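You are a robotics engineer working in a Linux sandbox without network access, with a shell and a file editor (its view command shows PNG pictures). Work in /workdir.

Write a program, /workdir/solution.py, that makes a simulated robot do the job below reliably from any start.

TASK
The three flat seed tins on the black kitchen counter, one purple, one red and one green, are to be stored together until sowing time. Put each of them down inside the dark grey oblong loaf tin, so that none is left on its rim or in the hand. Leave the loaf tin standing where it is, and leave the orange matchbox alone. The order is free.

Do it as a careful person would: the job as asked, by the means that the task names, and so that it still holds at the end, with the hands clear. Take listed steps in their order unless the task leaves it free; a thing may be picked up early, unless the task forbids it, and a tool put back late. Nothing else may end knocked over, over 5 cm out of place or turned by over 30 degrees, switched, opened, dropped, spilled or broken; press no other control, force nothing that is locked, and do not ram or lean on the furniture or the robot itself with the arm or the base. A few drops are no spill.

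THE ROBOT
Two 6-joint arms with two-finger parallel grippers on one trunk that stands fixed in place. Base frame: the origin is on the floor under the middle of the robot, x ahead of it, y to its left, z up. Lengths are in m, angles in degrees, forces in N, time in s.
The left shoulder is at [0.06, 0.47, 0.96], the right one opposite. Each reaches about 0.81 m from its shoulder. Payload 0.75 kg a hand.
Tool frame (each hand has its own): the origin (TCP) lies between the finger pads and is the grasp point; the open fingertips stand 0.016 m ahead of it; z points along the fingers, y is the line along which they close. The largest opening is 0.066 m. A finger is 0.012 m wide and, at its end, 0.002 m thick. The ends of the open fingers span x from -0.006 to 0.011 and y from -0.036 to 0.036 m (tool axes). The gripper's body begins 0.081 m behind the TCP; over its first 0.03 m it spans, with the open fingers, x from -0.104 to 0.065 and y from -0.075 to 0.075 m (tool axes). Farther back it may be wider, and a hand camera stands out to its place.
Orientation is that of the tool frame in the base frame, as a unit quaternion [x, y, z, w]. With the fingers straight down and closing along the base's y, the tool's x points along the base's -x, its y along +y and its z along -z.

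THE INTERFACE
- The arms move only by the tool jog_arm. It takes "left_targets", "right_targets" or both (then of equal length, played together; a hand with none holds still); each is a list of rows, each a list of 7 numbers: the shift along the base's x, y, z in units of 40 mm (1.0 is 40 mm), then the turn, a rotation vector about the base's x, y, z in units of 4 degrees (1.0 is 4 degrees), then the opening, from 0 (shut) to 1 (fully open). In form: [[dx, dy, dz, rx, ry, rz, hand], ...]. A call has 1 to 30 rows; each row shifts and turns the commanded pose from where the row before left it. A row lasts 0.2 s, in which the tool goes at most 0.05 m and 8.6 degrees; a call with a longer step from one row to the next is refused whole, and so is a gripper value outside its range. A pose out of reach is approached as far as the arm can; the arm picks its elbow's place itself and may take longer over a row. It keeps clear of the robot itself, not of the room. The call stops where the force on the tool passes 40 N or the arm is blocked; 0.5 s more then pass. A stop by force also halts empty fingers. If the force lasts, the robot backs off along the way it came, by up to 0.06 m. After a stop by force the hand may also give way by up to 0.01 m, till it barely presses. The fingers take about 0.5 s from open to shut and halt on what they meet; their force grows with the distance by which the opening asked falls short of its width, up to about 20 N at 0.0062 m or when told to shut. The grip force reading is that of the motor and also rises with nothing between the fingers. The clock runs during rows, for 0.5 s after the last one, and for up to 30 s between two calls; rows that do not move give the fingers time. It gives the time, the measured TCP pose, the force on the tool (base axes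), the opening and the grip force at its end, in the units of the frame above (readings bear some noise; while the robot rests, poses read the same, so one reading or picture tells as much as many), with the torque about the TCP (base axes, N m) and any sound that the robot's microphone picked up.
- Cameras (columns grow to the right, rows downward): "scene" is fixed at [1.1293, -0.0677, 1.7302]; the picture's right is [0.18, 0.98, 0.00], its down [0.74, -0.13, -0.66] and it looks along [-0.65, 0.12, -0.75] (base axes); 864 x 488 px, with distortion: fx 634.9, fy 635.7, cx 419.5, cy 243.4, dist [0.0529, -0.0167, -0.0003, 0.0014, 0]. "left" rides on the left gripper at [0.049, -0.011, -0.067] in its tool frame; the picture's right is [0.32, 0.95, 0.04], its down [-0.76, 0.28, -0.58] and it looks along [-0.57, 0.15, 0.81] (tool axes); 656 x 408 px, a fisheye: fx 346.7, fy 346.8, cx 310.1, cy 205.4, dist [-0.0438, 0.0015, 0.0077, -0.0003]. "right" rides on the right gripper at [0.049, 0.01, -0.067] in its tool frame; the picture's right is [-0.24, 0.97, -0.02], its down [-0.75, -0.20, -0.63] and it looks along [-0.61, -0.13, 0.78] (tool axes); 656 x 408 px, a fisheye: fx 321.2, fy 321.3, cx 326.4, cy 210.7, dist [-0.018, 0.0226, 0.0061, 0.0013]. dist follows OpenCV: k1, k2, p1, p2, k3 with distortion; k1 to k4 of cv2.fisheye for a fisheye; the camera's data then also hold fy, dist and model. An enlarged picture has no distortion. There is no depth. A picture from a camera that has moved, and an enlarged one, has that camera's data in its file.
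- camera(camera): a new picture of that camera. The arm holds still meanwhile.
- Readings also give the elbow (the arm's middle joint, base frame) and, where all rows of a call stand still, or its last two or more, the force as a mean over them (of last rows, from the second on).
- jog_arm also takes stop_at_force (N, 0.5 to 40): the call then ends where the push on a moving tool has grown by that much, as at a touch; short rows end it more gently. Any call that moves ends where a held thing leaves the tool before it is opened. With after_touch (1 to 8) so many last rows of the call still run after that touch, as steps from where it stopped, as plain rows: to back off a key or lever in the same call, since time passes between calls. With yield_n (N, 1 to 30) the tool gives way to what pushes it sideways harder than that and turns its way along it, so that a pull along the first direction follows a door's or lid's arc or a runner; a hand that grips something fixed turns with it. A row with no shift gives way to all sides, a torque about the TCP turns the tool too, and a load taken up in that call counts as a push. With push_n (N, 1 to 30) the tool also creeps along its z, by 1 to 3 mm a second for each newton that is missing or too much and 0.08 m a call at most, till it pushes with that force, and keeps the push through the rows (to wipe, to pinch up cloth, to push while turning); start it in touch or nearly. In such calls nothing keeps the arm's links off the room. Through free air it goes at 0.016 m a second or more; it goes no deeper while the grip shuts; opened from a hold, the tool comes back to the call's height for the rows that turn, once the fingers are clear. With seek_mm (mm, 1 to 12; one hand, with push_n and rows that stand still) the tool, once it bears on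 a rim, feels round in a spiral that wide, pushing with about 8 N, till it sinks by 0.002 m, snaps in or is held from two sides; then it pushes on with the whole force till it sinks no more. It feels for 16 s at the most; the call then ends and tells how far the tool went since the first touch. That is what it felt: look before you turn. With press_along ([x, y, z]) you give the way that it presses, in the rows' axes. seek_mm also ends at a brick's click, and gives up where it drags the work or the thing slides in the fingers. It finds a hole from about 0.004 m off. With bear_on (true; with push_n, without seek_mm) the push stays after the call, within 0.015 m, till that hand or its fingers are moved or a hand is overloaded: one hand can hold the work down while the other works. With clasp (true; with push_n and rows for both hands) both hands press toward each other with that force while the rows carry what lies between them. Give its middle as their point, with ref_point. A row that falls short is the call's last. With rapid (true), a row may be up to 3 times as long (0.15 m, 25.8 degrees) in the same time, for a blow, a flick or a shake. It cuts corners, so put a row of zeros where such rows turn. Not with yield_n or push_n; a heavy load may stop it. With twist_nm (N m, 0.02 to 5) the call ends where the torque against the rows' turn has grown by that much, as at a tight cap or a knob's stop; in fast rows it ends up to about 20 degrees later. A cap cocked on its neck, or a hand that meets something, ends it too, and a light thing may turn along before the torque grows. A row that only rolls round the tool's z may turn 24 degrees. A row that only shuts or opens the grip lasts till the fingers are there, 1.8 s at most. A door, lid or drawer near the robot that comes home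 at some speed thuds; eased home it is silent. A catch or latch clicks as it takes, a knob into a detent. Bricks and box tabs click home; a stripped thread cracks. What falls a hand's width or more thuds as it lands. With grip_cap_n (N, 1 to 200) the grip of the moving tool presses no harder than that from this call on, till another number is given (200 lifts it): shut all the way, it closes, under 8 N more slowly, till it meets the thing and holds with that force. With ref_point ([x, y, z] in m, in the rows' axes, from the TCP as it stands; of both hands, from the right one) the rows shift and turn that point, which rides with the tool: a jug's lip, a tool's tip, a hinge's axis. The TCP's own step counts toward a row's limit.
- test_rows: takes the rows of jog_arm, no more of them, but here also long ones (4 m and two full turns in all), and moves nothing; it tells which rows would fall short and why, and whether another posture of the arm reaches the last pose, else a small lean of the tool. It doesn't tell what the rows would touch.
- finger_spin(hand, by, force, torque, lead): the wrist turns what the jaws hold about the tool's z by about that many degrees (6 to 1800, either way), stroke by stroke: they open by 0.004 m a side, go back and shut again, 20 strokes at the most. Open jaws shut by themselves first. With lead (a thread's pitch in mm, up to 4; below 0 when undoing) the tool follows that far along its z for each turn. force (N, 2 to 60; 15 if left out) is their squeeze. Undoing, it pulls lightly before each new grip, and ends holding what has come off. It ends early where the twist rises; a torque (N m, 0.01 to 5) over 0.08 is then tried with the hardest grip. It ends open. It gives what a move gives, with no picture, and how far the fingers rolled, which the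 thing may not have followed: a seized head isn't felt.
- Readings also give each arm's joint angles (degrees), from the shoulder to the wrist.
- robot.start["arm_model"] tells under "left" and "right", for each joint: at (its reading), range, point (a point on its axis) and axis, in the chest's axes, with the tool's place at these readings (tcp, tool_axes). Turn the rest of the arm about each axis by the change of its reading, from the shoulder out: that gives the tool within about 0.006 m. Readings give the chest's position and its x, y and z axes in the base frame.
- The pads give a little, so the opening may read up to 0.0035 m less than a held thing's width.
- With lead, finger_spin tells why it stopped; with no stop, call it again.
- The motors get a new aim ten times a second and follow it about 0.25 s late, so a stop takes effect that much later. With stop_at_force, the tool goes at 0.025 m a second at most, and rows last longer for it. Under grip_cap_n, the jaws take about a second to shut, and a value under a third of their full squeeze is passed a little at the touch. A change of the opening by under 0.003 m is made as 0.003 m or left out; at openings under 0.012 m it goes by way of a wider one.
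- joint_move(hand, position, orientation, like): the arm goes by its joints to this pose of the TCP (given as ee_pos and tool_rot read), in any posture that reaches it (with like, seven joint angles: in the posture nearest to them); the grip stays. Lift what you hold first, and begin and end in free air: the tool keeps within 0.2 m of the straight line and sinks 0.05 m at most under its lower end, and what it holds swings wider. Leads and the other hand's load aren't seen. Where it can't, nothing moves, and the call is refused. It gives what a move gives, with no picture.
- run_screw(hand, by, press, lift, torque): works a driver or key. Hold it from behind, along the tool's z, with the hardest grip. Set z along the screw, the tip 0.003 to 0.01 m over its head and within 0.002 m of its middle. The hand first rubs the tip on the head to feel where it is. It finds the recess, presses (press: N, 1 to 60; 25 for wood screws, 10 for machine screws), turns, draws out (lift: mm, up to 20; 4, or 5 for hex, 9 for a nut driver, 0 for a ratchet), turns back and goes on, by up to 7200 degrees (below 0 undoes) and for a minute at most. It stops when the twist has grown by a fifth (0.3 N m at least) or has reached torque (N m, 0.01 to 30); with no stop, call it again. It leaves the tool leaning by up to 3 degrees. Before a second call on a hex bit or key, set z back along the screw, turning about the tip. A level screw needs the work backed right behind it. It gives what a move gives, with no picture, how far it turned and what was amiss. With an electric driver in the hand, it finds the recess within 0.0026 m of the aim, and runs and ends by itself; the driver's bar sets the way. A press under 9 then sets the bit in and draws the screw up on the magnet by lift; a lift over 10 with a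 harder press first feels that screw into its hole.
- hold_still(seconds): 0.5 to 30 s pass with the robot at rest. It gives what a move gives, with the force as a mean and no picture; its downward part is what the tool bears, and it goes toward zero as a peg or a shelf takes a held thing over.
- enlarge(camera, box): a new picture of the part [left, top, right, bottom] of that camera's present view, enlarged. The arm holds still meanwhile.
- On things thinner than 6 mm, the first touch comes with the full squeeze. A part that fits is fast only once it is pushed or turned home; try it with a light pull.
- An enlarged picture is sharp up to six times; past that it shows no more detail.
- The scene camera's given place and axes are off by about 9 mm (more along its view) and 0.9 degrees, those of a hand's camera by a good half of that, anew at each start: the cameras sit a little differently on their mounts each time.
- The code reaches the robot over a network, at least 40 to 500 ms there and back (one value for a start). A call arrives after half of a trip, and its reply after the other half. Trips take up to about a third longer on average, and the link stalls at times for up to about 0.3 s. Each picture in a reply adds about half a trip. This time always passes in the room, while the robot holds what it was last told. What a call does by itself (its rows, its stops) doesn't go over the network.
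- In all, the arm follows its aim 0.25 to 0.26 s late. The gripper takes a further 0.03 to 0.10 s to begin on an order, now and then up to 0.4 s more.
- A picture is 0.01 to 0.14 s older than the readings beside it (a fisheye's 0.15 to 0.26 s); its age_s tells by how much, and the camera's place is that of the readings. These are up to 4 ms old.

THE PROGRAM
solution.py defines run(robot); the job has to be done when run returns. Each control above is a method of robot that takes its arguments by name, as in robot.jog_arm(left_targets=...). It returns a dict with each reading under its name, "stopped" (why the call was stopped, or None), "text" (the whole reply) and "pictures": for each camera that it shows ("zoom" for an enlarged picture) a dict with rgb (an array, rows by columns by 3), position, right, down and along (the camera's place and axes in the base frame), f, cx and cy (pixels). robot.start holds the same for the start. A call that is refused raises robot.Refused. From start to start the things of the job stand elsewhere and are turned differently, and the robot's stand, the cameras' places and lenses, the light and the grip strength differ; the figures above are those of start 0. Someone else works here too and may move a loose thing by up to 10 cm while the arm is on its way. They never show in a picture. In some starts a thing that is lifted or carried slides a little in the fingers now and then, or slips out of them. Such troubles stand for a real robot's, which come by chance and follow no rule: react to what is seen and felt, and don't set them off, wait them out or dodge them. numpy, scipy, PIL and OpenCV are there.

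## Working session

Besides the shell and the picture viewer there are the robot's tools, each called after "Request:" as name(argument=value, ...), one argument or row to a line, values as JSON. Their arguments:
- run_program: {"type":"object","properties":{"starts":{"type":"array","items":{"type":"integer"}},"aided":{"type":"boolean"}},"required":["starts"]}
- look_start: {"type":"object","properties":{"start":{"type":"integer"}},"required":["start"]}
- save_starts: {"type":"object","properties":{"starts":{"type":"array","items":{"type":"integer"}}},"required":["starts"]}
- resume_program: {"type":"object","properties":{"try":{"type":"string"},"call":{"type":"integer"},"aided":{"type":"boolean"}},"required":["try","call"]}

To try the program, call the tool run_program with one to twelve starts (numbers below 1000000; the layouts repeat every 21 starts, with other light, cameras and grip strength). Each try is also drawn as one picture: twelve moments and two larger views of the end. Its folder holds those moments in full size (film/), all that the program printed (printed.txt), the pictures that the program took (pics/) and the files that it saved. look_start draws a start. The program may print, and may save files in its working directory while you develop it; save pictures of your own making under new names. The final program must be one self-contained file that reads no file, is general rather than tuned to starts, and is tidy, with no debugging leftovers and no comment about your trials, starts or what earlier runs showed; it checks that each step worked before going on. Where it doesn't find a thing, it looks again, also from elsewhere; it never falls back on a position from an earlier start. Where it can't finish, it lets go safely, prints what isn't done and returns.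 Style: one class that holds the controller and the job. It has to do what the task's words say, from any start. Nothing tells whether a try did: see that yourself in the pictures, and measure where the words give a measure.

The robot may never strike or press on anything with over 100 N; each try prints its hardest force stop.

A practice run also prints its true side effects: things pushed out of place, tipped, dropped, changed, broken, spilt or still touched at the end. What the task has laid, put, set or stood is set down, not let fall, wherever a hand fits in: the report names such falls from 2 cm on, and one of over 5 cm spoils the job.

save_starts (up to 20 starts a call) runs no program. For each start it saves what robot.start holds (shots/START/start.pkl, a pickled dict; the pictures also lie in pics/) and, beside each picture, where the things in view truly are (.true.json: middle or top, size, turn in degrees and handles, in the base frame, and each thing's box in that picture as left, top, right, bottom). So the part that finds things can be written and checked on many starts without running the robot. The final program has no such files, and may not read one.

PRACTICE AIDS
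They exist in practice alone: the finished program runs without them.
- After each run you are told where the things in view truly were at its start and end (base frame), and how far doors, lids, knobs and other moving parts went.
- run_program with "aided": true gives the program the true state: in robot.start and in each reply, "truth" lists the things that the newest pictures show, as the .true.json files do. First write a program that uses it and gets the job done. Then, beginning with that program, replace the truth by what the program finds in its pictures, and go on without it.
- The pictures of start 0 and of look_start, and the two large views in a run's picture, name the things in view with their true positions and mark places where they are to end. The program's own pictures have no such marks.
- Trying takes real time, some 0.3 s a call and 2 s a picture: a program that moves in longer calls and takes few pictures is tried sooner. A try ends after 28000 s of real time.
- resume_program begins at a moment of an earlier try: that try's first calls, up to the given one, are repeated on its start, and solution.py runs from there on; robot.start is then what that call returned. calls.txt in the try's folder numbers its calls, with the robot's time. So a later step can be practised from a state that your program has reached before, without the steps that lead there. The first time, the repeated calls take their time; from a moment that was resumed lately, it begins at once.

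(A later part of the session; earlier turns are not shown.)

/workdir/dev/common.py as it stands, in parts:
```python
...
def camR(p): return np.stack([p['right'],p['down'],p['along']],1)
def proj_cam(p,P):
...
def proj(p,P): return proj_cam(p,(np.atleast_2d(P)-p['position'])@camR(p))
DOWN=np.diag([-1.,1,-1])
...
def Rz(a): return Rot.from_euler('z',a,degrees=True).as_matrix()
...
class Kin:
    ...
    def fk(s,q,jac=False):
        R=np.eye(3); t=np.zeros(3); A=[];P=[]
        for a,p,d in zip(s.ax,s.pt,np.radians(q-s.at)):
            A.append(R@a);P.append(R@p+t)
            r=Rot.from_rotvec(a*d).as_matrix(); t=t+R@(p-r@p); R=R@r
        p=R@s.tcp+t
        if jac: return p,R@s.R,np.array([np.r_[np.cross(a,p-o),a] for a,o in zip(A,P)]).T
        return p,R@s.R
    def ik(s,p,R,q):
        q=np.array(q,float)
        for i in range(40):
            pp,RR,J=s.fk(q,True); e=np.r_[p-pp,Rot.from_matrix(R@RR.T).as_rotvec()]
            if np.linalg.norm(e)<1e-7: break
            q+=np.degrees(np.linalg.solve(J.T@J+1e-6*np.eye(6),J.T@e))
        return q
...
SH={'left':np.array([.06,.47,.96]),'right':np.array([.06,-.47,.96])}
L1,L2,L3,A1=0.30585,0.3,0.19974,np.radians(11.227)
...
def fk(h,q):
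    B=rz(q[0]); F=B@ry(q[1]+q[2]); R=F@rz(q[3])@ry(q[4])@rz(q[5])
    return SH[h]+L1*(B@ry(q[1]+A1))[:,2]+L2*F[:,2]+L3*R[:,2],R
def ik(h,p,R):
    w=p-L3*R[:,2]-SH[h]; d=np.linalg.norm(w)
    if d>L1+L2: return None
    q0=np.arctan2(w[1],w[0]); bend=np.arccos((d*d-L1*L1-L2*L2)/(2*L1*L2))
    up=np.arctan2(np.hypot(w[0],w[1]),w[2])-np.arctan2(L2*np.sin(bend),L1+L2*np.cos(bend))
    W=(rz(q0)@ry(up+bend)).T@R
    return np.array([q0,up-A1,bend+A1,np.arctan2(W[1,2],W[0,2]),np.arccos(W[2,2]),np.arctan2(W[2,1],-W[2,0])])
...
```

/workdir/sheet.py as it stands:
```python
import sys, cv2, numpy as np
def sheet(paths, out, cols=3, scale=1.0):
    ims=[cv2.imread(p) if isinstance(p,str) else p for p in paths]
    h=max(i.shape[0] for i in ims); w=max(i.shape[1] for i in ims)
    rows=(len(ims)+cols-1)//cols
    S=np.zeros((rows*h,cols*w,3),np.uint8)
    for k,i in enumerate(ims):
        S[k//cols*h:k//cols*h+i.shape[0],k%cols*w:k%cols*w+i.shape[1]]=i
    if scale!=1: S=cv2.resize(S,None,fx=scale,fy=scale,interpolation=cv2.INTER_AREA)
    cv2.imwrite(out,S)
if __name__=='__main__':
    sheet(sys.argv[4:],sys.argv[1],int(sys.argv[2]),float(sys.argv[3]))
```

```bash
cd /workdir; cat > dev/a3.py <<'E'
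import sys,json,glob; sys.path.insert(0,'dev'); sys.path.insert(0,'.')
from common import *
np.set_printoptions(precision=2)
S={0:[],1:[],2:[],'bg':[],'m':[]}; cams=[]
for i in range(100):
    s=pickle.load(open(f'shots/{i}/start.pkl','rb'))
    t=json.load(open(f'shots/{i}/pics/000_scene.true.json'))['things']
    rgb=s['pictures']['scene']['rgb'].astype(np.float32)/255; cams.append(s['pictures']['scene']['position'])
    reg=rgb[240:480,200:640].reshape(-1,3); bg=np.median(reg,0); S['bg'].append([*(bg/bg.mean()),bg.mean()])
    hsv=cv2.cvtColor(rgb*(bg.mean()/bg),cv2.COLOR_RGB2HSV)
    T=[x for x in t if x['name']=='seed tin']
    if len(T)!=3 or any(x['tilt'] for x in T): print(i,T)
    for k,x in enumerate(T):
        l,tp,r,b=x['box']; v=hsv[tp:b,l:r].reshape(-1,3); v=v[v[:,1]*v[:,2]>.1]
        S[k].append([np.median((v[:,0]+60)%360-60),np.median(v[:,1]),np.median(v[:,2]),np.median(v[:,1]*v[:,2]),len(v)])
    m=((hsv[...,0]>8)&(hsv[...,0]<55)&(hsv[...,1]*hsv[...,2]>.33)).astype(np.uint8)
    n,lab,st,_=cv2.connectedComponentsWithStats(m)
    best=[j for j in range(1,n) if 600<st[j,4]<6000 and hsv[lab==j][:,0].std()<2.5]
    if best:
        j=max(best,key=lambda j:np.median(hsv[lab==j][:,2])); S['m'].append(np.median(hsv[lab==j],0))
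for k,v in S.items(): print(k,*np.percentile(v,[0,5,50,95,100],axis=0).T,sep='\n   ')
print(np.percentile(cams,[0,5,50,95,100],axis=0).T)
# tracking model
for d in sorted(glob.glob('runs/007*')):
    L=pickle.load(open(d+'/log.pkl','rb'))
    for h in ('left','right'):
        qc=np.array([ik(h,SH[h]+[.24,0,.2],DOWN)]+[ik(h,*r['cmd']) for t,r in L if t=='go' and r['hand']==h])
        qm=np.array([ik(h,np.array(r[h+'_ee_pos']),Rot.from_quat(r[h+'_tool_rot']).as_matrix()) for t,r in L if t=='go' and r['hand']==h])
        dq=np.degrees(np.diff(qc,axis=0)); e=np.degrees(qc[1:]-qm); o=d[-7:]+h[0]
        for j in range(6):
            k=abs(dq[:,j])>5
            A=[np.sign(dq[:,j])]
            if j==1: A+=[np.sin(qm[:,1]+A1),np.sin(qm[:,1]+qm[:,2])]
            else: A+=[np.ones(len(qm))]
            A=np.array(A).T[k]; c=np.linalg.lstsq(A,e[k,j],rcond=None)[0]; o+=f' | {c} {np.std(A@c-e[k,j]):.2f}'
        print(o)
E
python3 dev/a3.py
```

```text
0
   [246.75 252.32 264.2  270.13 276.12]
   [0.15 0.25 0.35 0.43 0.46]
   [0.36 0.45 0.55 0.73 0.82]
   [0.11 0.14 0.17 0.22 0.25]
   [ 481.    676.6  1256.5  1907.25 2333.  ]
1
   [-9.88 -7.82 -0.09  5.55  9.61]
   [0.29 0.41 0.54 0.61 0.63]
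   [0.45 0.53 0.64 0.78 0.89]
   [0.19 0.23 0.3  0.37 0.4 ]
   [ 242.    991.45 2134.5  2585.05 2856.  ]
2
   [120.53 124.78 136.07 147.18 156.29]
   [0.2  0.27 0.34 0.39 0.42]
   [0.33 0.41 0.5  0.62 0.69]
   [0.12 0.13 0.16 0.18 0.21]
   [ 445.    557.6  1133.5  1888.75 2355.  ]
bg
   [0.9  0.92 1.   1.08 1.15]
   [0.95 0.96 1.01 1.05 1.08]
   [0.81 0.92 1.   1.06 1.09]
   [0.13 0.17 0.23 0.31 0.35]
m
   [18.95 20.34 25.04 30.61 40.39]
   [0.46 0.49 0.58 0.65 0.72]
   [0.6  0.66 0.77 0.89 1.02]
[[ 0.05  0.51  1.    1.32  1.48]
 [-0.85 -0.58 -0.06  0.55  0.91]
 [ 1.48  1.5   1.67  1.99  2.16]]
start13l | [0.25 0.03] 0.07 | [ 1.08 -0.92 -0.75] 0.23 | [ 0.49 -0.46] 0.36 | [ 0.33 -0.04] 0.20 | [0.32 0.03] 0.25 | [0.39 0.04] 0.15
start13r | [0.21 0.01] 0.10 | [ 1.12 -1.52 -0.5 ] 0.14 | [ 0.36 -0.31] 0.28 | [ 0.25 -0.  ] 0.15 | [0.13 0.01] 0.17 | [0.35 0.07] 0.15
start17l | [0.27 0.11] 0.19 | [ 1.21 -0.88 -0.69] 0.26 | [ 0.6  -0.32] 0.47 | [ 0.39 -0.09] 0.13 | [ 0.24 -0.06] 0.35 | [0.43 0.1 ] 0.23
start17r | [ 0.26 -0.04] 0.17 | [ 1.03 -1.35 -0.81] 0.25 | [0.44 0.02] 0.34 | [ 0.25 -0.05] 0.16 | [ 0.23 -0.18] 0.19 | [ 0.38 -0.07] 0.22
_start2l | [ 0.21 -0.06] 0.13 | [ 1.09 -1.49 -0.56] 0.14 | [ 0.47 -0.28] 0.21 | [0.21 0.04] 0.13 | [ 0.27 -0.03] 0.18 | [ 0.38 -0.03] 0.22
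_start2r | [ 0.18 -0.06] 0.13 | [ 1.22 -1.69 -0.5 ] 0.14 | [ 0.45 -0.12] 0.27 | [0.25 0.03] 0.15 | [ 0.3 -0.2] 0.23 | [ 0.3  -0.13] 0.12
_start5l | [ 0.3  -0.01] 0.20 | [ 1.26 -1.65 -0.28] 0.31 | [ 0.39 -0.53] 0.55 | [0.37 0.06] 0.25 | [0.3  0.15] 0.36 | [0.38 0.06] 0.23
_start5r | [0.24 0.02] 0.11 | [ 1.01 -0.82 -0.65] 0.25 | [ 0.72 -0.51] 0.33 | [0.3  0.06] 0.17 | [0.43 0.01] 0.28 | [ 0.41 -0.07] 0.19
```

```bash
cd /workdir; cat > dev/vis.py <<'E'
from common import *
from scipy import ndimage
from scipy.optimize import least_squares
HUES={'purple':(263,32),'red':(-2,17),'green':(138,36)}
def unit(v): return v/np.maximum(np.linalg.norm(v,axis=-1,keepdims=True),1e-12)
def rays_cam(p,uv):
    uv=np.atleast_2d(uv).astype(float); foc=np.array([p['f'],p.get('fy',p['f'])])
    m=(uv-[p['cx'],p['cy']])/foc
    for _ in range(8):
        r=np.linalg.norm(m,axis=1,keepdims=True)
        d=np.c_[m*np.sinc(r/np.pi),np.cos(r)] if p.get('model')=='fisheye' else np.c_[m,np.ones(len(m))]
        m=m+(uv-proj_cam(p,d))/foc
    return unit(d)
def balanced(p):
    rgb=p['rgb'].astype(np.float32)/255; s=rgb[::4,::4].reshape(-1,3); top=s.max(1)
    grey=s[(top>.06)&(top<.9)&(top-s.min(1)<.3*top)]
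    cast=np.median(grey/grey.mean(1,keepdims=True),0)
    return cv2.GaussianBlur(rgb/cast,(0,0),.8)
def sample(img,uv): return cv2.remap(img,uv[...,0].astype(np.float32),uv[...,1].astype(np.float32),cv2.INTER_LINEAR,borderMode=cv2.BORDER_REPLICATE)
def blobs(p,colour):
    rgb=balanced(p); hue,sat,val=cv2.split(cv2.cvtColor(rgb,cv2.COLOR_RGB2HSV)); chroma=sat*val
    mid,tol=HUES[colour]; near=lambda m,t: abs((hue-m+180)%360-180)<t
    core=(near(mid,tol)&(sat>.17)&(chroma>.08)).astype(np.uint8)
    core=cv2.morphologyEx(cv2.morphologyEx(core,cv2.MORPH_OPEN,np.ones((2,2))),cv2.MORPH_CLOSE,np.ones((5,5)))
    n,lab,st,_=cv2.connectedComponentsWithStats(core); out=[]
    for j in range(1,n):
        if st[j,4]<120: continue
        m=lab==j; size=np.sqrt(st[j,4]); level=np.percentile(chroma[m],70)
        if level<.12: continue
        dist=cv2.distanceTransform((~m).astype(np.uint8),cv2.DIST_L2,3)
        own=near(mid,tol+8)|(near(mid+85,62) if colour=='purple' else False)
        full=own&(dist<.25*size)&(chroma>max(.05,(.36 if colour=='red' else .25)*level))&(sat>.17)
        full=cv2.morphologyEx(full.astype(np.uint8),cv2.MORPH_OPEN,np.ones((2,2)))
        k=2*int(.05*size)+3
        _,parts=cv2.connectedComponents(cv2.morphologyEx(full,cv2.MORPH_CLOSE,np.ones((k,k))))
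        full=(parts==np.bincount(parts[m&(full>0)]).argmax())
        hull=cv2.convexHull(cv2.findNonZero(full.astype(np.uint8)))[:,0].astype(float)
        ring=np.r_[hull,hull[:1]]; arc=np.r_[0,np.cumsum(np.linalg.norm(np.diff(ring,axis=0),axis=1))]
        t=np.linspace(0,arc[-1],72,endpoint=False); uv=np.c_[np.interp(t,arc,ring[:,0]),np.interp(t,arc,ring[:,1])]
        tan=unit(np.roll(uv,-1,0)-np.roll(uv,1,0)); nrm=np.c_[tan[:,1],-tan[:,0]]
        reach=2.5+.025*size; steps=np.arange(-reach-1,reach+1,.25)
        prof=np.mean([sample(rgb,(uv+a*tan)[:,None]+steps[:,None]*nrm[:,None]) for a in (-2,-1,0,1,2)],0)
        g=ndimage.gaussian_filter1d(prof,2,axis=1,order=1)*4
        gc=-ndimage.gaussian_filter1d(np.ptp(prof,axis=2),2,axis=1,order=1)*4
        sc=gc+.5*np.linalg.norm(g,axis=2)
        i=sc.argmax(1); good=(i>2)&(i<len(steps)-3)&(gc[np.arange(72),i]>.025*level)
        out.append(dict(mask=full,hull=hull,uv=(uv+steps[i,None]*nrm)[good],mid=uv.mean(0),area=cv2.contourArea(hull.astype(np.float32)),level=level))
    return out
DIRS=np.array([[1,0,0],[0,1,0],[0,0,1],[1,1,0],[1,-1,0],[1,0,1],[1,0,-1],[0,1,1],[0,1,-1]],float)
def box_gap(o,d,c,R,size,r=.003):
    n=unit(np.cross((d@R)[:,None],DIRS))
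    return (abs(n@((o-c)@R))-abs(n)@(size/2-r)).max(1)-r
E
cat > dev/a4.py <<'E'
import sys,json,glob; sys.path.insert(0,'dev'); sys.path.insert(0,'.')
from vis import *
from sheet import sheet
np.set_printoptions(precision=1)
OUT={}
for d in sorted(glob.glob('runs/007*')):
    L=pickle.load(open(d+'/log.pkl','rb')); T=[t for t in L[0][1]['truth'] if t['name']=='seed tin']; ims=[]; V=[]
    for t,r in L:
        if t=='go': last=r
        if t!='cam': continue
        h=last['hand']; p=r['pictures'][h]; im=p['rgb'][...,::-1].copy(); obs=[]
        for k,c in enumerate(HUES):
            u=proj(p,T[k]['centre'])[0]; B=[b for b in blobs(p,c) if np.linalg.norm(b['mid']-u)<55 and len(b['uv'])>30]
            if not B: continue
            b=max(B,key=lambda b:b['area']); uv=b['uv']; uv=uv[(uv.min(1)>4)&(uv[:,0]<651)&(uv[:,1]<403)]
            for w in uv: cv2.circle(im,(int(w[0]+.5),int(w[1]+.5)),1,(0,255,255),-1)
            cv2.circle(im,tuple(map(int,u)),3,(255,255,0),-1)
            obs.append((k,rays_cam(p,uv)))
        P=np.array(last[h+'_ee_pos']);R=Rot.from_quat(last[h+'_tool_rot']).as_matrix()
        V.append(dict(h=h,q=ik(h,P,R),qc=ik(h,*last['cmd']),mp=R.T@(p['position']-P),mR=R.T@camR(p),obs=obs)); ims.append(im)
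    OUT[d]=(T,V)
    if d.endswith('13'): sheet(ims[::4][:9],'pics/a.png',3)
pickle.dump(OUT,open('dev/obs.pkl','wb'))
print(np.std([v['mp'] for v in V if v['h']=='left'],0)*1e3)
E
python3 dev/a4.py
```

```text
[0.4 0.4 0.5]
```

View /workdir/pics/a.png

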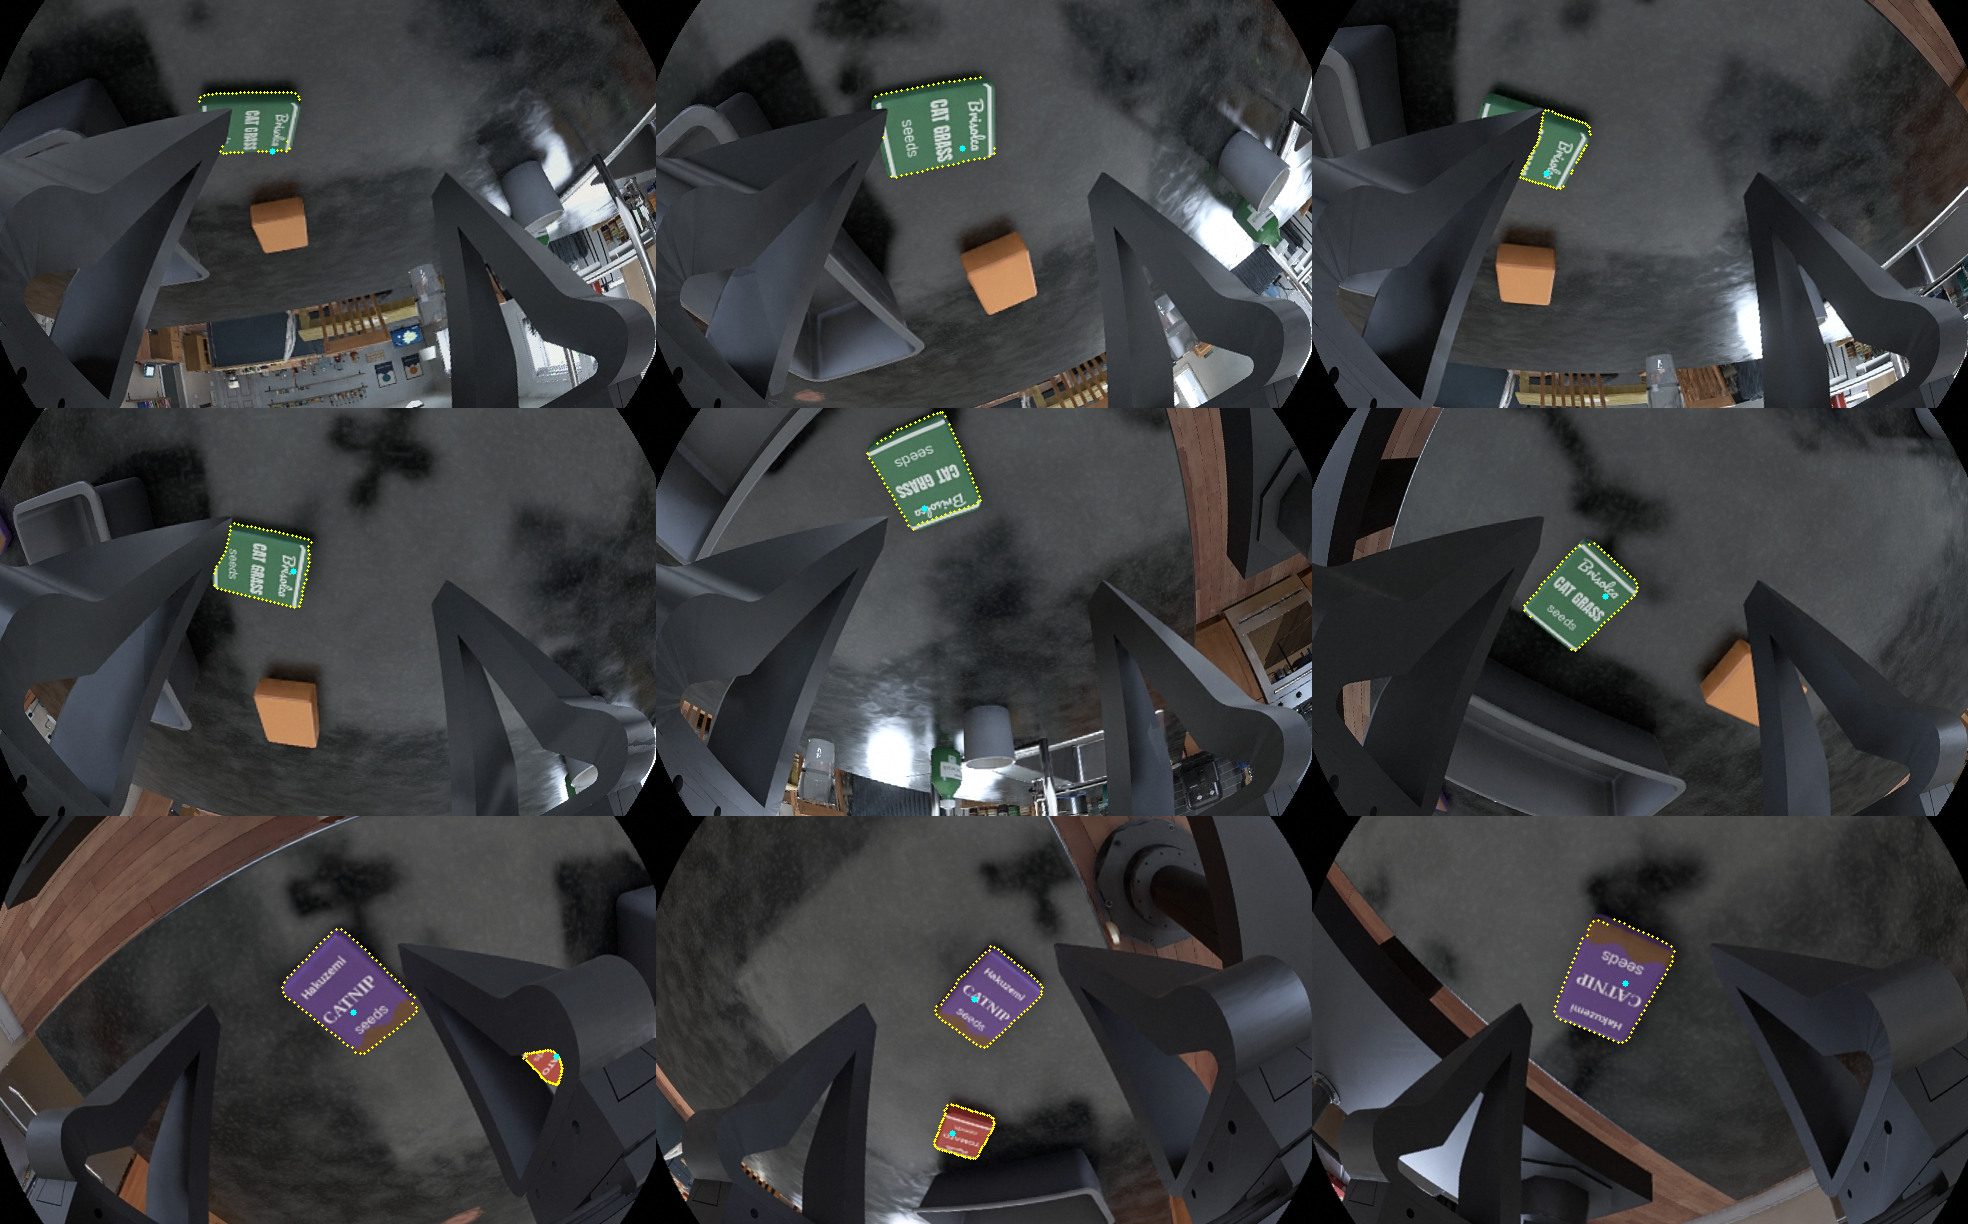

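```bash
cd /workdir; cat > dev/a5.py <<'E'
import sys; sys.path.insert(0,'dev'); sys.path.insert(0,'.')
from vis import *
L=pickle.load(open('runs/005_start5/log.pkl','rb'))
print([r.keys() for t,r in L if t=='cam'][0])
n=0
for t,r in L:
    if t=='go': last=r
    if t=='zoom' and n<4:
        p=r['pictures']['zoom']; g=p['rgb'].mean(2).astype(np.float32)
        P=np.array(last['right_ee_pos']);R=Rot.from_quat(last['right_tool_rot']).as_matrix()
        ax=0 if n==1 else 1; n+=1
        A,Z=np.meshgrid(np.arange(-40,75,.1),np.arange(-40,5,.1)); V=np.zeros(A.shape+(3,));V[...,ax]=A/1e3;V[...,2]=Z/1e3
        im=sample(g,proj(p,P+V.reshape(-1,3)@R.T).reshape(A.shape+(2,)))<130
        end=np.nonzero(im.any(1))[0].max(); print('pic',n,Z[end,0])
        for dz in (.5,2,3.5,5,10,16,30):
            row=im[end-int(dz*10)]; e=np.nonzero(np.diff(row))[0]; print('  ',dz,A[0,e].round(1))
E
python3 dev/a5.py
```

```text
dict_keys(['stopped', 'text', 'taken', 'truth', 'pictures'])
pic 1 -0.7999999999994429
   0.5 [-21.6 -19.1]
   2 [-22.4 -19. ]
   3.5 [-23.2 -19.2  44.   46. ]
   5 [-24.1 -19.3  44.   46.6]
   10 [-26.8 -20.   44.3  48.6]
   16 [-30.1 -20.8  44.5  51. ]
   30 [-37.8 -22.6  45.2  56.6]
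pic 2 4.900000000000638
   0.5 [46.9 52.3 71.6]
   2 [46.5 51.9 71.5]
   3.5 [46.7 51.5 71.4]
   5 [-10.9  -0.8  45.9  51.   71.1]
   10 [-12.5   0.7  44.8  49.8  70.5]
   16 [-17.8   2.4  44.   48.1  69.9  71.   71.1]
   30 [-22.7   6.6  43.7  44.5  71. ]
pic 3 4.900000000000638
   0.5 [44.2 49.4 68.9]
   2 [43.9 48.9 68.8]
   3.5 [43.8 48.6 68.6]
   5 [43.2 48.3 68.6]
   10 [20.1 24.9 42.4 47.1 68. ]
   16 [20.6 28.2 41.6 45.7 67.4]
   30 [22.  35.6 41.9 42.3 69.4]
pic 4 -3.199999999999477
   0.5 [10.4 13. ]
   2 [10.2 13.2]
   3.5 [ 9.3 13.6]
   5 [ 8.5 14.2]
   10 [ 5.8 16.2]
   16 [ 2.6 18.6]
   30 [-5.   9.3 11.4 24.3]
```

```bash
cd /workdir; cat > dev/a6.py <<'E'
import sys,glob; sys.path.insert(0,'dev'); sys.path.insert(0,'.')
from vis import *
from sheet import sheet
np.set_printoptions(precision=2)
def tensor(rgb):
    g=cv2.GaussianBlur(rgb.astype(np.float32),(0,0),1.2)
    gx,gy=cv2.Sobel(g,-1,1,0,scale=1/8),cv2.Sobel(g,-1,0,1,scale=1/8)
    T=np.stack([(gx*gx).mean(2),(gx*gy).mean(2),(gy*gy).mean(2)],2)
    e=T[...,0]+T[...,2]
    return (T/(np.sqrt(e)*(np.sqrt(e)+3)+1e-6)[...,None]).astype(np.float32)
def across(T,uv,n):
    t=sample(T,uv); return (t[...,0]-t[...,2])*(n[...,0]**2-n[...,1]**2)+4*t[...,1]*n[...,0]*n[...,1]
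# xa xb tip_in tip_out xc yo yi xd
G0=np.array([7.8,-2.8,-.8,.8,20.5,23,4.5,-20])
def lines(G,half):
    xa,xb,ti,to,xc,yo,yi,xd=G/1e3; z0,z1=.016,-.03; out=[]
    for s in (1,-1):
        f=lambda x,y,z:np.array([x,s*(half+y),z])
        for a,b,n in ((f(xa,to,z0),f(xc,yo,z1),14),(f(xa,ti,z0),f(xc,yi,z1),14),(f(xb,ti,z0),f(xd,yi,z1),14),(f(xa,ti,z0),f(xb,ti,z0),6)):
            t=np.linspace(.1,.85,n)[:,None]; out.append(np.c_[a+t*(b-a),np.tile(unit(b-a),(n,1))])
    return np.concatenate(out)
def pr(S,G,e,half=None):
    l=lines(G,S['half'] if half is None else half); R=S['mR']@Rot.from_rotvec(e[3:],degrees=True).as_matrix(); o=S['mp']+e[:3]/1e3
    a=proj_cam(S['p'],(l[:,:3]-o)@R); t=unit(proj_cam(S['p'],(l[:,:3]+l[:,3:]*1e-4-o)@R)-a)
    return a,np.c_[t[:,1],-t[:,0]]
def mk(p,rd,h,T):
    P=np.array(rd[h+'_ee_pos']);R=Rot.from_quat(rd[h+'_tool_rot']).as_matrix()
    return dict(p=p,mp=R.T@(p['position']-P),mR=R.T@camR(p),T=T,half=rd[h+'_finger_gap']/2)
def coarse(S,G):
    a,n=pr(S,G,np.zeros(6)); l=lines(G,S['half']); T=cv2.GaussianBlur(S['T'],(0,0),2)
    g=np.arange(-10,10.1,1); E=np.stack(np.meshgrid(g,g,g),-1).reshape(-1,3)
    uv=proj_cam(S['p'],((l[None,:,:3]-S['mp']-E[:,None]/1e3)@S['mR']).reshape(-1,3)).reshape(len(E),-1,2)
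    sc=across(T,uv,n).mean(1); return np.r_[E[sc.argmax()],0,0,0]
def meas(S,G,e,rng):
    a,n=pr(S,G,e); st=np.arange(-rng,rng+.1,.2); sc=ndimage.gaussian_filter1d(across(S['T'],a[:,None]+st[:,None]*n[:,None],n[:,None]),4,axis=1); i=sc.argmax(1)
    return a+st[i,None]*n,n,(sc.max(1)>.2)&(i>0)&(i<len(st)-1)
if __name__=='__main__':
    SS=[]
    for d in sorted(glob.glob('runs/007*')):
        L=pickle.load(open(d+'/log.pkl','rb'))
        for h in ('left','right'):
            T=np.mean([tensor(r['pictures'][h]['rgb']) for t,r in L if t=='cam' and h in r['pictures']],0)
            SS.append(mk(L[0][1]['pictures'][h],L[0][1],h,T))
    for i in range(20,60):
        s=pickle.load(open(f'shots/{i}/start.pkl','rb'))
        for h in ('left','right'): SS.append(mk(s['pictures'][h],s,h,tensor(s['pictures'][h]['rgb'])))
    G=G0.copy(); E=np.array([coarse(S,G) for S in SS]); N=len(SS)
    from scipy.sparse import lil_matrix
    for rng in (9,6,4,3):
        M=[meas(S,G,e,rng) for S,e in zip(SS,E)]
        def res(x):
            G=x[:8];E=x[8:].reshape(-1,6)
            return np.concatenate([np.r_[np.arcsinh(((pr(S,G,e)[0]-m[0])*m[1]).sum(1)*m[2]*2)/2,e/[3,3,3,.3,.3,.3]] for S,e,m in zip(SS,E,M)])
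        sp=lil_matrix((102*N,8+6*N)); sp[:,:8]=1
        for k in range(N): sp[102*k:102*k+102,8+6*k:14+6*k]=1
        r=least_squares(res,np.r_[G,E.ravel()],jac_sparsity=sp,max_nfev=15,x_scale='jac'); G=r.x[:8];E=r.x[8:].reshape(-1,6)
        print(G,np.sqrt(np.mean(r.fun**2)),E.mean(0),E.std(0))
    print(E[:8]); print([int(m[2].sum()) for m in M]); print(abs(E).max(0))
    ims=[]
    for S,e in list(zip(SS,E))[6:10]:
        im=(255*(S['p']['rgb'][...,::-1]/255)**.7).astype(np.uint8).copy()
        for w in pr(S,G,e)[0]: cv2.circle(im,(int(w[0]+.5),int(w[1]+.5)),1,(0,255,255),-1)
        ims.append(im)
    sheet(ims,'pics/a.png',2); pickle.dump(E[:8],open('dev/mounts.pkl','wb'))
E
time python3 dev/a6.py
```

```text
[ 11.12   1.32  -0.56   1.48  20.32  21.3    3.81 -14.74] 0.7369543853024213 [ 0.02 -0.41  0.61  0.02  0.03 -0.01] [4.5  2.96 4.67 0.17 0.14 0.25]
[ 11.31   1.47  -0.63   1.16  20.32  21.41   3.86 -14.81] 0.5098117257799164 [ 0.01 -0.39  0.6   0.04  0.01 -0.01] [4.48 2.98 4.61 0.19 0.18 0.28]
[ 11.25   1.41  -0.57   1.23  20.23  21.51   3.94 -14.92] 0.44077337104234 [ 0.01 -0.39  0.54  0.04  0.02 -0.01] [4.5  2.97 4.43 0.21 0.18 0.28]
[ 11.22   1.38  -0.54   1.27  20.2   21.54   3.98 -14.96] 0.41602544137404723 [ 0.   -0.4   0.51  0.04  0.03 -0.02] [4.51 2.97 4.29 0.21 0.18 0.27]
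[[-2.3  -0.57  0.6   0.06 -0.09 -0.35]
 [ 4.    2.67 -8.68  0.17 -0.02  0.2 ]
 [-3.67 -1.37  4.93 -0.06 -0.31  0.25]
 [-3.61 -0.36 -0.65 -0.07 -0.06 -0.09]
 [-6.45  3.54  1.   -0.16  0.32  0.02]
 [ 1.48 -2.18 -2.95  0.34 -0.13 -0.12]
 [ 0.76 -3.86  0.08  0.12 -0.02 -0.09]
 [-0.75 -1.48  0.35  0.11  0.01 -0.38]]
[94, 93, 94, 36, 94, 96, 96, 96, 91, 85, 42, 92, 85, 84, 27, 90, 85, 84, 89, 87, 79, 86, 40, 79, 81, 88, 86, 88, 91, 87, 93, 96, 95, 87, 74, 82, 63, 87, 58, 82, 62, 89, 93, 80, 81, 91, 87, 95, 59, 87, 39, 81, 93, 87, 43, 77, 85, 41, 35, 86, 85, 86, 91, 35, 79, 89, 91, 87, 86, 86, 85, 88, 91, 73, 81, 86, 77, 72, 93, 48, 89, 84, 85, 94, 81, 85, 83, 93]
[ 9.34  8.38 11.64  0.73  0.52  0.88]
real	0m27.567s
user	0m26.891s
sys	0m1.124s
```

View /workdir/pics/a.png

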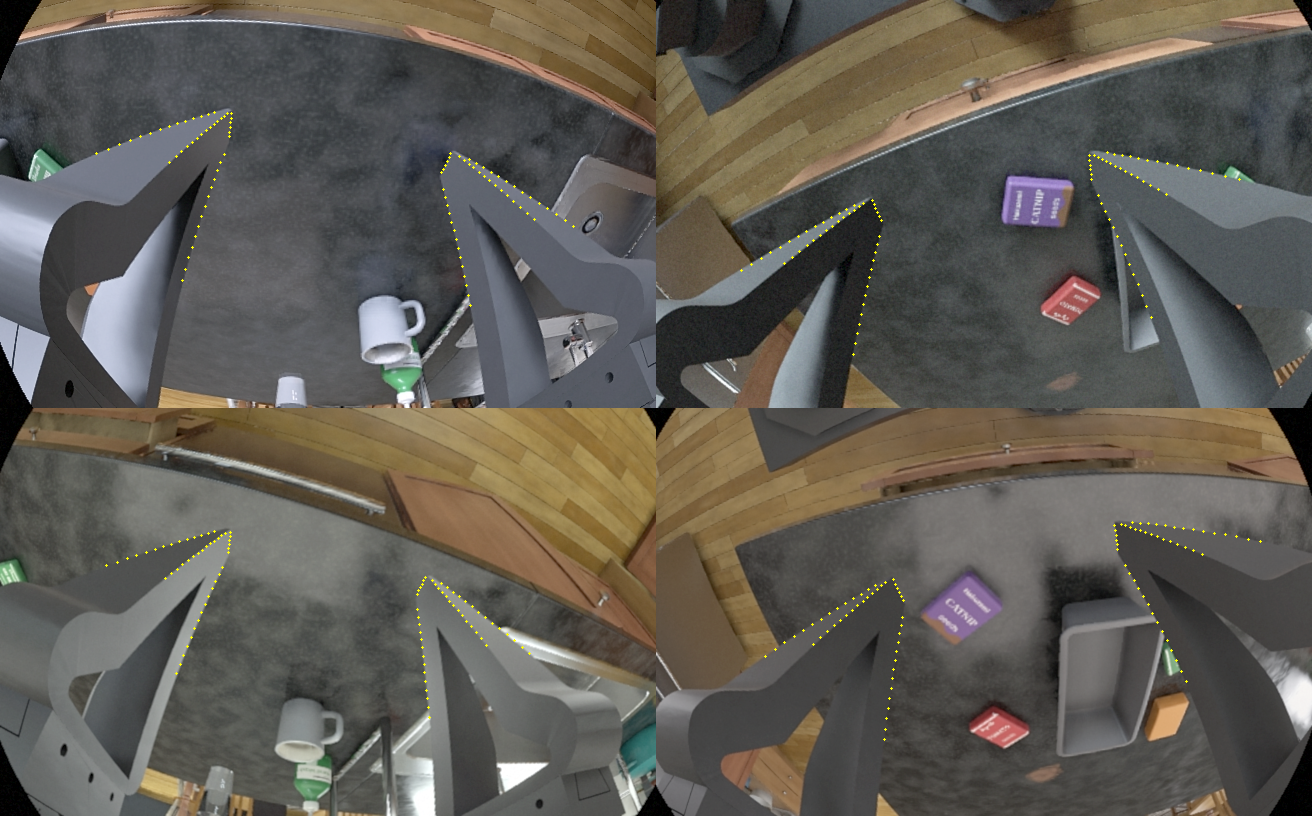

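```bash
cd /workdir; sed -i 's/^G0=.*/G0=np.array([9,-.85,-.54,1.27,18,21.5,4,-17.2])/; s/g=np.arange(-10,10.1,1)/g=np.arange(-13,13.1,1)/; s/range(20,60)/range(20,90)/' dev/a6.py; python3 dev/a6.py | tail -11
```

```text
[ 10.15   0.24  -0.37   1.48  19.2   21.65   4.1  -15.97] 0.4194012717494914 [ 0.   -0.34  0.59  0.05  0.04 -0.02] [4.37 3.09 4.93 0.21 0.19 0.26]
[[-3.13 -0.63  0.21  0.04 -0.11 -0.35]
 [ 3.2   2.71 -9.14  0.15  0.01  0.21]
 [-4.51 -1.43  4.56 -0.08 -0.33  0.24]
 [-3.74 -0.85  2.35 -0.12  0.15 -0.32]
 [-7.31  3.49  0.59 -0.2   0.3   0.01]
 [ 0.71 -2.14 -3.36  0.3  -0.12 -0.11]
 [-0.04 -3.94 -0.34  0.09 -0.04 -0.12]
 [-1.56 -1.43 -0.06  0.08  0.03 -0.37]]
[94, 93, 94, 93, 94, 96, 96, 96, 91, 87, 90, 92, 85, 84, 70, 91, 85, 84, 90, 88, 77, 85, 88, 79, 79, 89, 88, 87, 91, 89, 94, 96, 95, 87, 73, 81, 89, 85, 76, 81, 80, 87, 92, 79, 81, 91, 90, 95, 84, 85, 93, 79, 92, 87, 94, 77, 84, 83, 66, 86, 83, 85, 91, 79, 79, 88, 92, 87, 85, 86, 85, 86, 92, 60, 82, 86, 75, 83, 91, 92, 89, 83, 85, 95, 80, 85, 82, 92, 92, 85, 82, 94, 93, 85, 87, 89, 92, 85, 88, 79, 89, 82, 91, 90, 83, 85, 81, 94, 81, 93, 92, 83, 90, 85, 89, 80, 89, 94, 77, 90, 91, 93, 80, 90, 83, 95, 90, 73, 87, 86, 90, 85, 88, 87, 79, 88, 94, 93, 91, 74, 87, 92, 87, 84, 86, 89, 94, 92]
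[12.82  7.82 14.99  0.75  0.5   0.67]
```

```bash
cd /workdir; python3 - <<'E'
s=open('dev/vis.py').read()
s=s.replace("""        full=cv2.morphologyEx(full.astype(np.uint8),cv2.MORPH_OPEN""","""        low=val-chroma; white=np.percentile(low[dist<.1*size],99.5); dull=max(np.percentile(low[(dist>.15*size)&(dist<.3*size)],70),np.median(low[m]))
        if colour!='purple' and white>dull+.15: full|=(low>(white+dull)/2)&(dist<.13*size)
        full=cv2.morphologyEx(full.astype(np.uint8),cv2.MORPH_OPEN""")
s=s.replace("""        sc=gc+.5*np.linalg.norm(g,axis=2)
        i=sc.argmax(1); good=(i>2)&(i<len(steps)-3)&(gc[np.arange(72),i]>.025*level)
""","""        sc=gc+.5*np.linalg.norm(g,axis=2)
        peak=(sc>np.roll(sc,1,1))&(sc>=np.roll(sc,-1,1))&(sc>.45*sc.max(1,keepdims=True))&(sc>.05*level); peak[:,:2]=peak[:,-2:]=False
        i=len(steps)-1-peak[:,::-1].argmax(1); good=peak.any(1)
""")
s+='''
def finger_mask(p,o,R,half,grow=5):
    m=np.zeros(p['rgb'].shape[:2],np.uint8)
    sec=np.array([[[.0102,.0015,.016],[.0102,-.0004,.016],[.0002,-.0004,.016]],[[.0192,.0217,-.03],[.0192,.004,-.03],[-.016,.004,-.03]],[[.033,.027,-.042],[.033,.005,-.042],[-.021,.005,-.042]],[[.033,.027,-.056],[.033,.006,-.056],[-.025,.006,-.056]]])
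    for s in (1,-1):
        for a,b in zip(sec,sec[1:]):
            P=((a+np.linspace(0,1,6)[:,None,None]*(b-a)).reshape(-1,3)+[0,half,0])*[1,s,1]
            cv2.fillConvexPoly(m,cv2.convexHull(np.round(proj_cam(p,(P-o)@R)).astype(np.int32)),1)
    m[[0,-1]]=1;m[:,[0,-1]]=1; m[p['rgb'].max(2)<3]=1
    return cv2.dilate(m,np.ones((2*grow+1,)*2))>0
'''
open('dev/vis.py','w').write(s)
s=open('dev/a4.py').read()
s=s.replace("OUT={}","OUT={}; MT=iter(pickle.load(open('dev/mounts.pkl','rb')))")
s=s.replace("    for t,r in L:\n","""    s0=L[0][1]; MO={}
    for h in ('left','right'):
        e=next(MT); p=s0['pictures'][h]; P=np.array(s0[h+'_ee_pos']);R=Rot.from_quat(s0[h+'_tool_rot']).as_matrix()
        mp=R.T@(p['position']-P); mR=R.T@camR(p); MO[h]=(mp+e[:3]/1e3,mR@Rot.from_rotvec(e[3:],degrees=True).as_matrix(),mp,mR)
    for t,r in L:
""")
s=s.replace("uv=uv[(uv.min(1)>4)&(uv[:,0]<651)&(uv[:,1]<403)]","uv=uv[sample(finger_mask(p,*MO[h][:2],.033).astype(np.float32),uv[None])[0]==0]\n            if len(uv)<25: continue")
s=s.replace("V.append(dict(h=h,q=ik(h,P,R),","R2=Rot.from_matrix(camR(p)@MO[h][3].T).as_matrix(); P2=p['position']-R2@MO[h][2]\n        V.append(dict(h=h,q=ik(h,P2,R2),q1=ik(h,P,R),").replace("mp=R.T@(p['position']-P),mR=R.T@camR(p),obs","mp=MO[h][0],mR=MO[h][1],obs")
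s=s.replace("print(np.std","print(np.degrees([v['q']-v['q1'] for v in V[:8]])*100) #")
open('dev/a4.py','w').write(s)
E
python3 dev/a4.py
cat > dev/a7.py <<'E'
import sys,glob; sys.path.insert(0,'dev'); sys.path.insert(0,'.')
from vis import *
np.set_printoptions(precision=1)
OUT=pickle.load(open('dev/obs.pkl','rb')); RES={}
for d,(T,V) in OUT.items():
    for v in V:
        if sum(len(o[1]) for o in v['obs'])<55: continue
        P,R=fk(v['h'],v['q'])
        def res(x):
            R2=Rot.from_rotvec(x[3:],degrees=True).as_matrix()@R; o=P+x[:3]/1e3+R2@v['mp']; C=R2@v['mR']
            return np.r_[np.concatenate([box_gap(o,r@C.T,np.array(T[k]['centre']),Rz(T[k]['yaw']),np.array(T[k]['size'])) for k,r in v['obs']])*1e3,x/[30,30,30,10,10,10]]
        r=least_squares(res,np.zeros(6)); r=least_squares(res,r.x,loss='cauchy',f_scale=.4)
        qt=ik(v['h'],P+r.x[:3]/1e3,Rot.from_rotvec(r.x[3:],degrees=True).as_matrix()@R)
        if d.endswith('13'): print(v['h'][0],len(v['obs']),np.degrees(v['q']).astype(int),r.x,f'{np.median(abs(r.fun)):.2f}',np.degrees(qt-v['q']) if qt is not None else '')
E
python3 dev/a7.py | sed 's/  */ /g'
```

```text
[[ -5.8 -12.5  26.6   2.5 -33.3  -5.8]
 [ 12.1  -6.7  14.6 -13.6 -13.4  -0.7]
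 [ -0.7 -33.1  81.6  -0.9 -59.2 -13.2]
 [  4.  -15.9  18.   11.1  -4.   17.5]
 [-13.  -14.5  26.2   5.9 -28.2 -14.4]
 [  2.2 -55.9  98.5  -1.1 -59.    7.8]
 [  6.2  -3.4   7.8 -21.3  -9.9  11.4]
 [-15.6 -36.6  62.7  38.8 -32.4 -22.4]]
l 1 [ -35 31 45 -4 93 -101] [ 2.6 -5.4 -1.9 7.3 -1.6 5.9] 0.11 [ -3.2 5.8 -10.1 8. 7.3 -7.3]
l 1 [-21 19 69 -14 95 15] [-1.3 -0.3 -2.2 7.9 -1.8 6.2] 0.12 [-3.3 -0. -0.5 7.3 0.2 -9.6]
l 1 [ -34 26 57 -5 85 -102] [ 4.5 -4.7 -2.1 7.5 -0.8 5.6] 0.12 [-3.1 5.2 -8.8 7.8 7.1 -7.9]
l 1 [-38 26 58 12 98 1] [ 0.6 -0.1 5.9 3.6 -6.5 7. ] 0.07 [-2.5 -0.5 0.8 6.4 -0.5 -9.4]
l 2 [-22 14 74 2 88 59] [-2.6 -1. 6.6 6.4 -2.6 7.6] 0.30 [ -3.6 0.4 -1.3 7.3 2.3 -10.8]
l 1 [-27 36 34 0 96 136] [-1.3 7.8 5.5 1.1 -2.1 9. ] 0.10 [-0.8 -2.8 4.1 4. -2.3 -8.8]
l 1 [-27 23 61 -6 99 3] [-1.6 2.2 -2.2 6.2 -4. 5.7] 0.09 [-2.8 -1.3 2.1 6.9 -1.8 -7.9]
l 1 [-22 8 85 -13 79 6] [-3.2 1.2 -2.4 6.5 -1. 5.4] 0.11 [-3.4 -0.2 -0.2 7.5 0.4 -9.6]
l 1 [-35 8 81 12 84 22] [-0.6 2.5 3.2 3. -5.3 5.9] 0.08 [-2.7 -0.9 1.7 6.5 -0.8 -9.2]
l 1 [-20 10 78 -14 89 2] [-1.9 1.4 1.2 7.5 -0.6 6. ] 0.09 [-3.4 0.4 -1.7 7.6 1.8 -9.7]
l 1 [-49 33 49 21 106 -73] [ 2.4 -4. 10.2 3.7 -5.5 5.7] 0.05 [-2. 3.3 -6.1 6. 4.5 -5.4]
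l 1 [-25 2 91 -2 75 23] [-1.5 1.4 3.6 5.3 -1.5 5.8] 0.06 [-3.4 0.3 -1.2 7.3 2. -9.7]
l 1 [ -37 29 48 -1 94 -106] [ 5.2 -3.8 0.1 6.6 -1.5 6.2] 0.10 [ -2.6 5.9 -10.3 7.1 7.5 -6.9]
l 1 [-36 31 43 5 108 -69] [ 3.9 6.6 4.5 2.5 -3.4 7.4] 0.15 [-0.5 -0.4 0.1 3.7 -0.1 -7. ]
l 2 [ -8 32 45 -19 100 106] [ 1.6 -0.1 -2.6 6.2 2.2 6.5] 0.31 [-2.2 2.4 -4.7 5.8 3.3 -8.6]
l 2 [-49 30 48 3 87 -10] [ 4.3 -6.4 -2.6 4.4 -2.9 8.6] 0.17 [-2.7 5.4 -8.8 7.4 6.1 -9.3]
l 1 [-25 37 32 5 118 57] [ 2.6 -2.2 5.4 5.3 -2.3 7.5] 0.16 [ -1.8 5.2 -10.3 5.5 6.2 -6.6]
r 2 [ 50 26 56 -12 95 132] [ 6.7 6.9 1.9 -5.1 -2.1 -1.6] 0.20 [ 1.8 5.5 -8.7 -5.1 6.4 1. ]
r 1 [ 21 17 73 1 79 -114] [ 1.5 -2.7 1. -1.9 -1.1 -0.2] 0.10 [ 0.6 -0.2 0.1 -2.3 -0.3 0.9]
r 1 [37 17 74 2 95 44] [ 2.9 2.4 3.6 -4.2 -2.2 1.3] 0.08 [ 2.1 1.4 -2.8 -4.5 2.2 0.9]
r 2 [ 21 6 83 0 83 -76] [ 3.2 -0.1 6.1 -3.8 -1. 0.6] 0.18 [ 1.7 0.9 -2.4 -4. 2. 1.1]
r 2 [ 41 -14 112 -9 66 17] [ 0.6 2.7 7.9 -4.5 -2.9 1.1] 0.21 [ 3.7 0.8 -1.8 -6.1 2.6 2.9]
r 1 [ 27 37 38 14 110 129] [ 0.2 1.5 0.7 -3.2 -2. -0. ] 0.07 [ 1.5 0.4 -1.5 -3.8 0.7 0.8]
r 2 [ 33 1 88 -7 85 -45] [ 1.3 3.3 7.5 -4. -2.7 -0.3] 0.25 [ 2.9 0.7 -1.8 -5. 1.7 2.9]
r 2 [ 39 31 43 -11 98 161] [ 1.7 6.9 2.8 -4.6 -1.4 1.1] 0.22 [ 2.1 4.4 -7.6 -4.8 5. -1.5]
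r 2 [ 21 22 63 0 93 -133] [-0.7 5.8 10.6 -5.8 -3.1 0.5] 0.17 [ 3.5 0.1 -2. -6.6 1.5 2.3]
r 2 [ 34 31 44 -2 97 -164] [ 5.9 -4.1 1.9 -1.1 -0.1 -0.9] 0.24 [-0.3 1.8 -3.4 -1.1 2.2 0.2]
r 1 [ 30 30 53 8 96 144] [ 2. 1.6 2. -3.2 -1.9 1.2] 0.08 [ 1.5 1. -2.3 -3.8 1.3 0. ]
r 2 [ 24 18 70 8 73 -44] [ 2.5 1.8 2. -3.4 -0.5 -0.1] 0.14 [ 1.5 1.4 -3. -3.8 2.4 1.9]
r 2 [ 20 14 77 4 79 -107] [ 6.7 0.4 0.9 -2.9 0.6 1.7] 0.19 [ 0.8 2.5 -4.1 -2.4 3.2 -0.7]
r 1 [33 15 74 6 98 34] [ 4.8 4.3 5.7 -5. -0.8 0.7] 0.11 [ 2.2 3.1 -5.6 -4.3 4.7 1.7]
r 1 [ 43 33 45 -7 92 -25] [-3.1 -0.5 4.7 -1.9 -3.2 -1.3] 0.11 [ 1.7 -1.5 2.2 -4. -1.3 2.5]
r 2 [ 2 14 76 17 97 -72] [ 6.9 -5.1 1.1 -4. 1.1 1.4] 0.29 [ 1.1 2.6 -4.6 -3.9 3.3 0.6]
r 1 [ 31 22 62 -3 96 -92] [ 4.4 -7.9 2.5 -0.3 -0.8 -0.5] 0.10 [-0.8 -0.4 0.2 -0.7 -0.3 -0.4]
r 1 [ 48 18 72 -11 97 48] [ 3.3 5.9 6.5 -3.5 -2.3 0.5] 0.08 [ 1.9 2.2 -3.9 -4. 3.1 0.7]
r 2 [ 19 33 40 4 105 -134] [ 4.1 -0.6 -1.3 -2.4 0.2 -1.2] 0.21 [ 0.6 2.6 -4.4 -2.2 2.7 1.3]
r 2 [ 39 16 77 -5 67 -11] [ 1. 4.6 4.7 -4.5 -3.1 0.8] 0.15 [ 2.5 1. -2.1 -6. 1.9 1.9]
r 2 [ 35 39 34 -13 108 -144] [ 5.3 -0.4 2.8 -0.7 -0.1 -1.1] 0.26 [-0.1 3.6 -7.2 -1. 3.9 -0.2]
r 2 [ 8 42 31 18 119 -104] [13. 3.7 -2.4 -4. 1.2 2.2] 0.22 
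```

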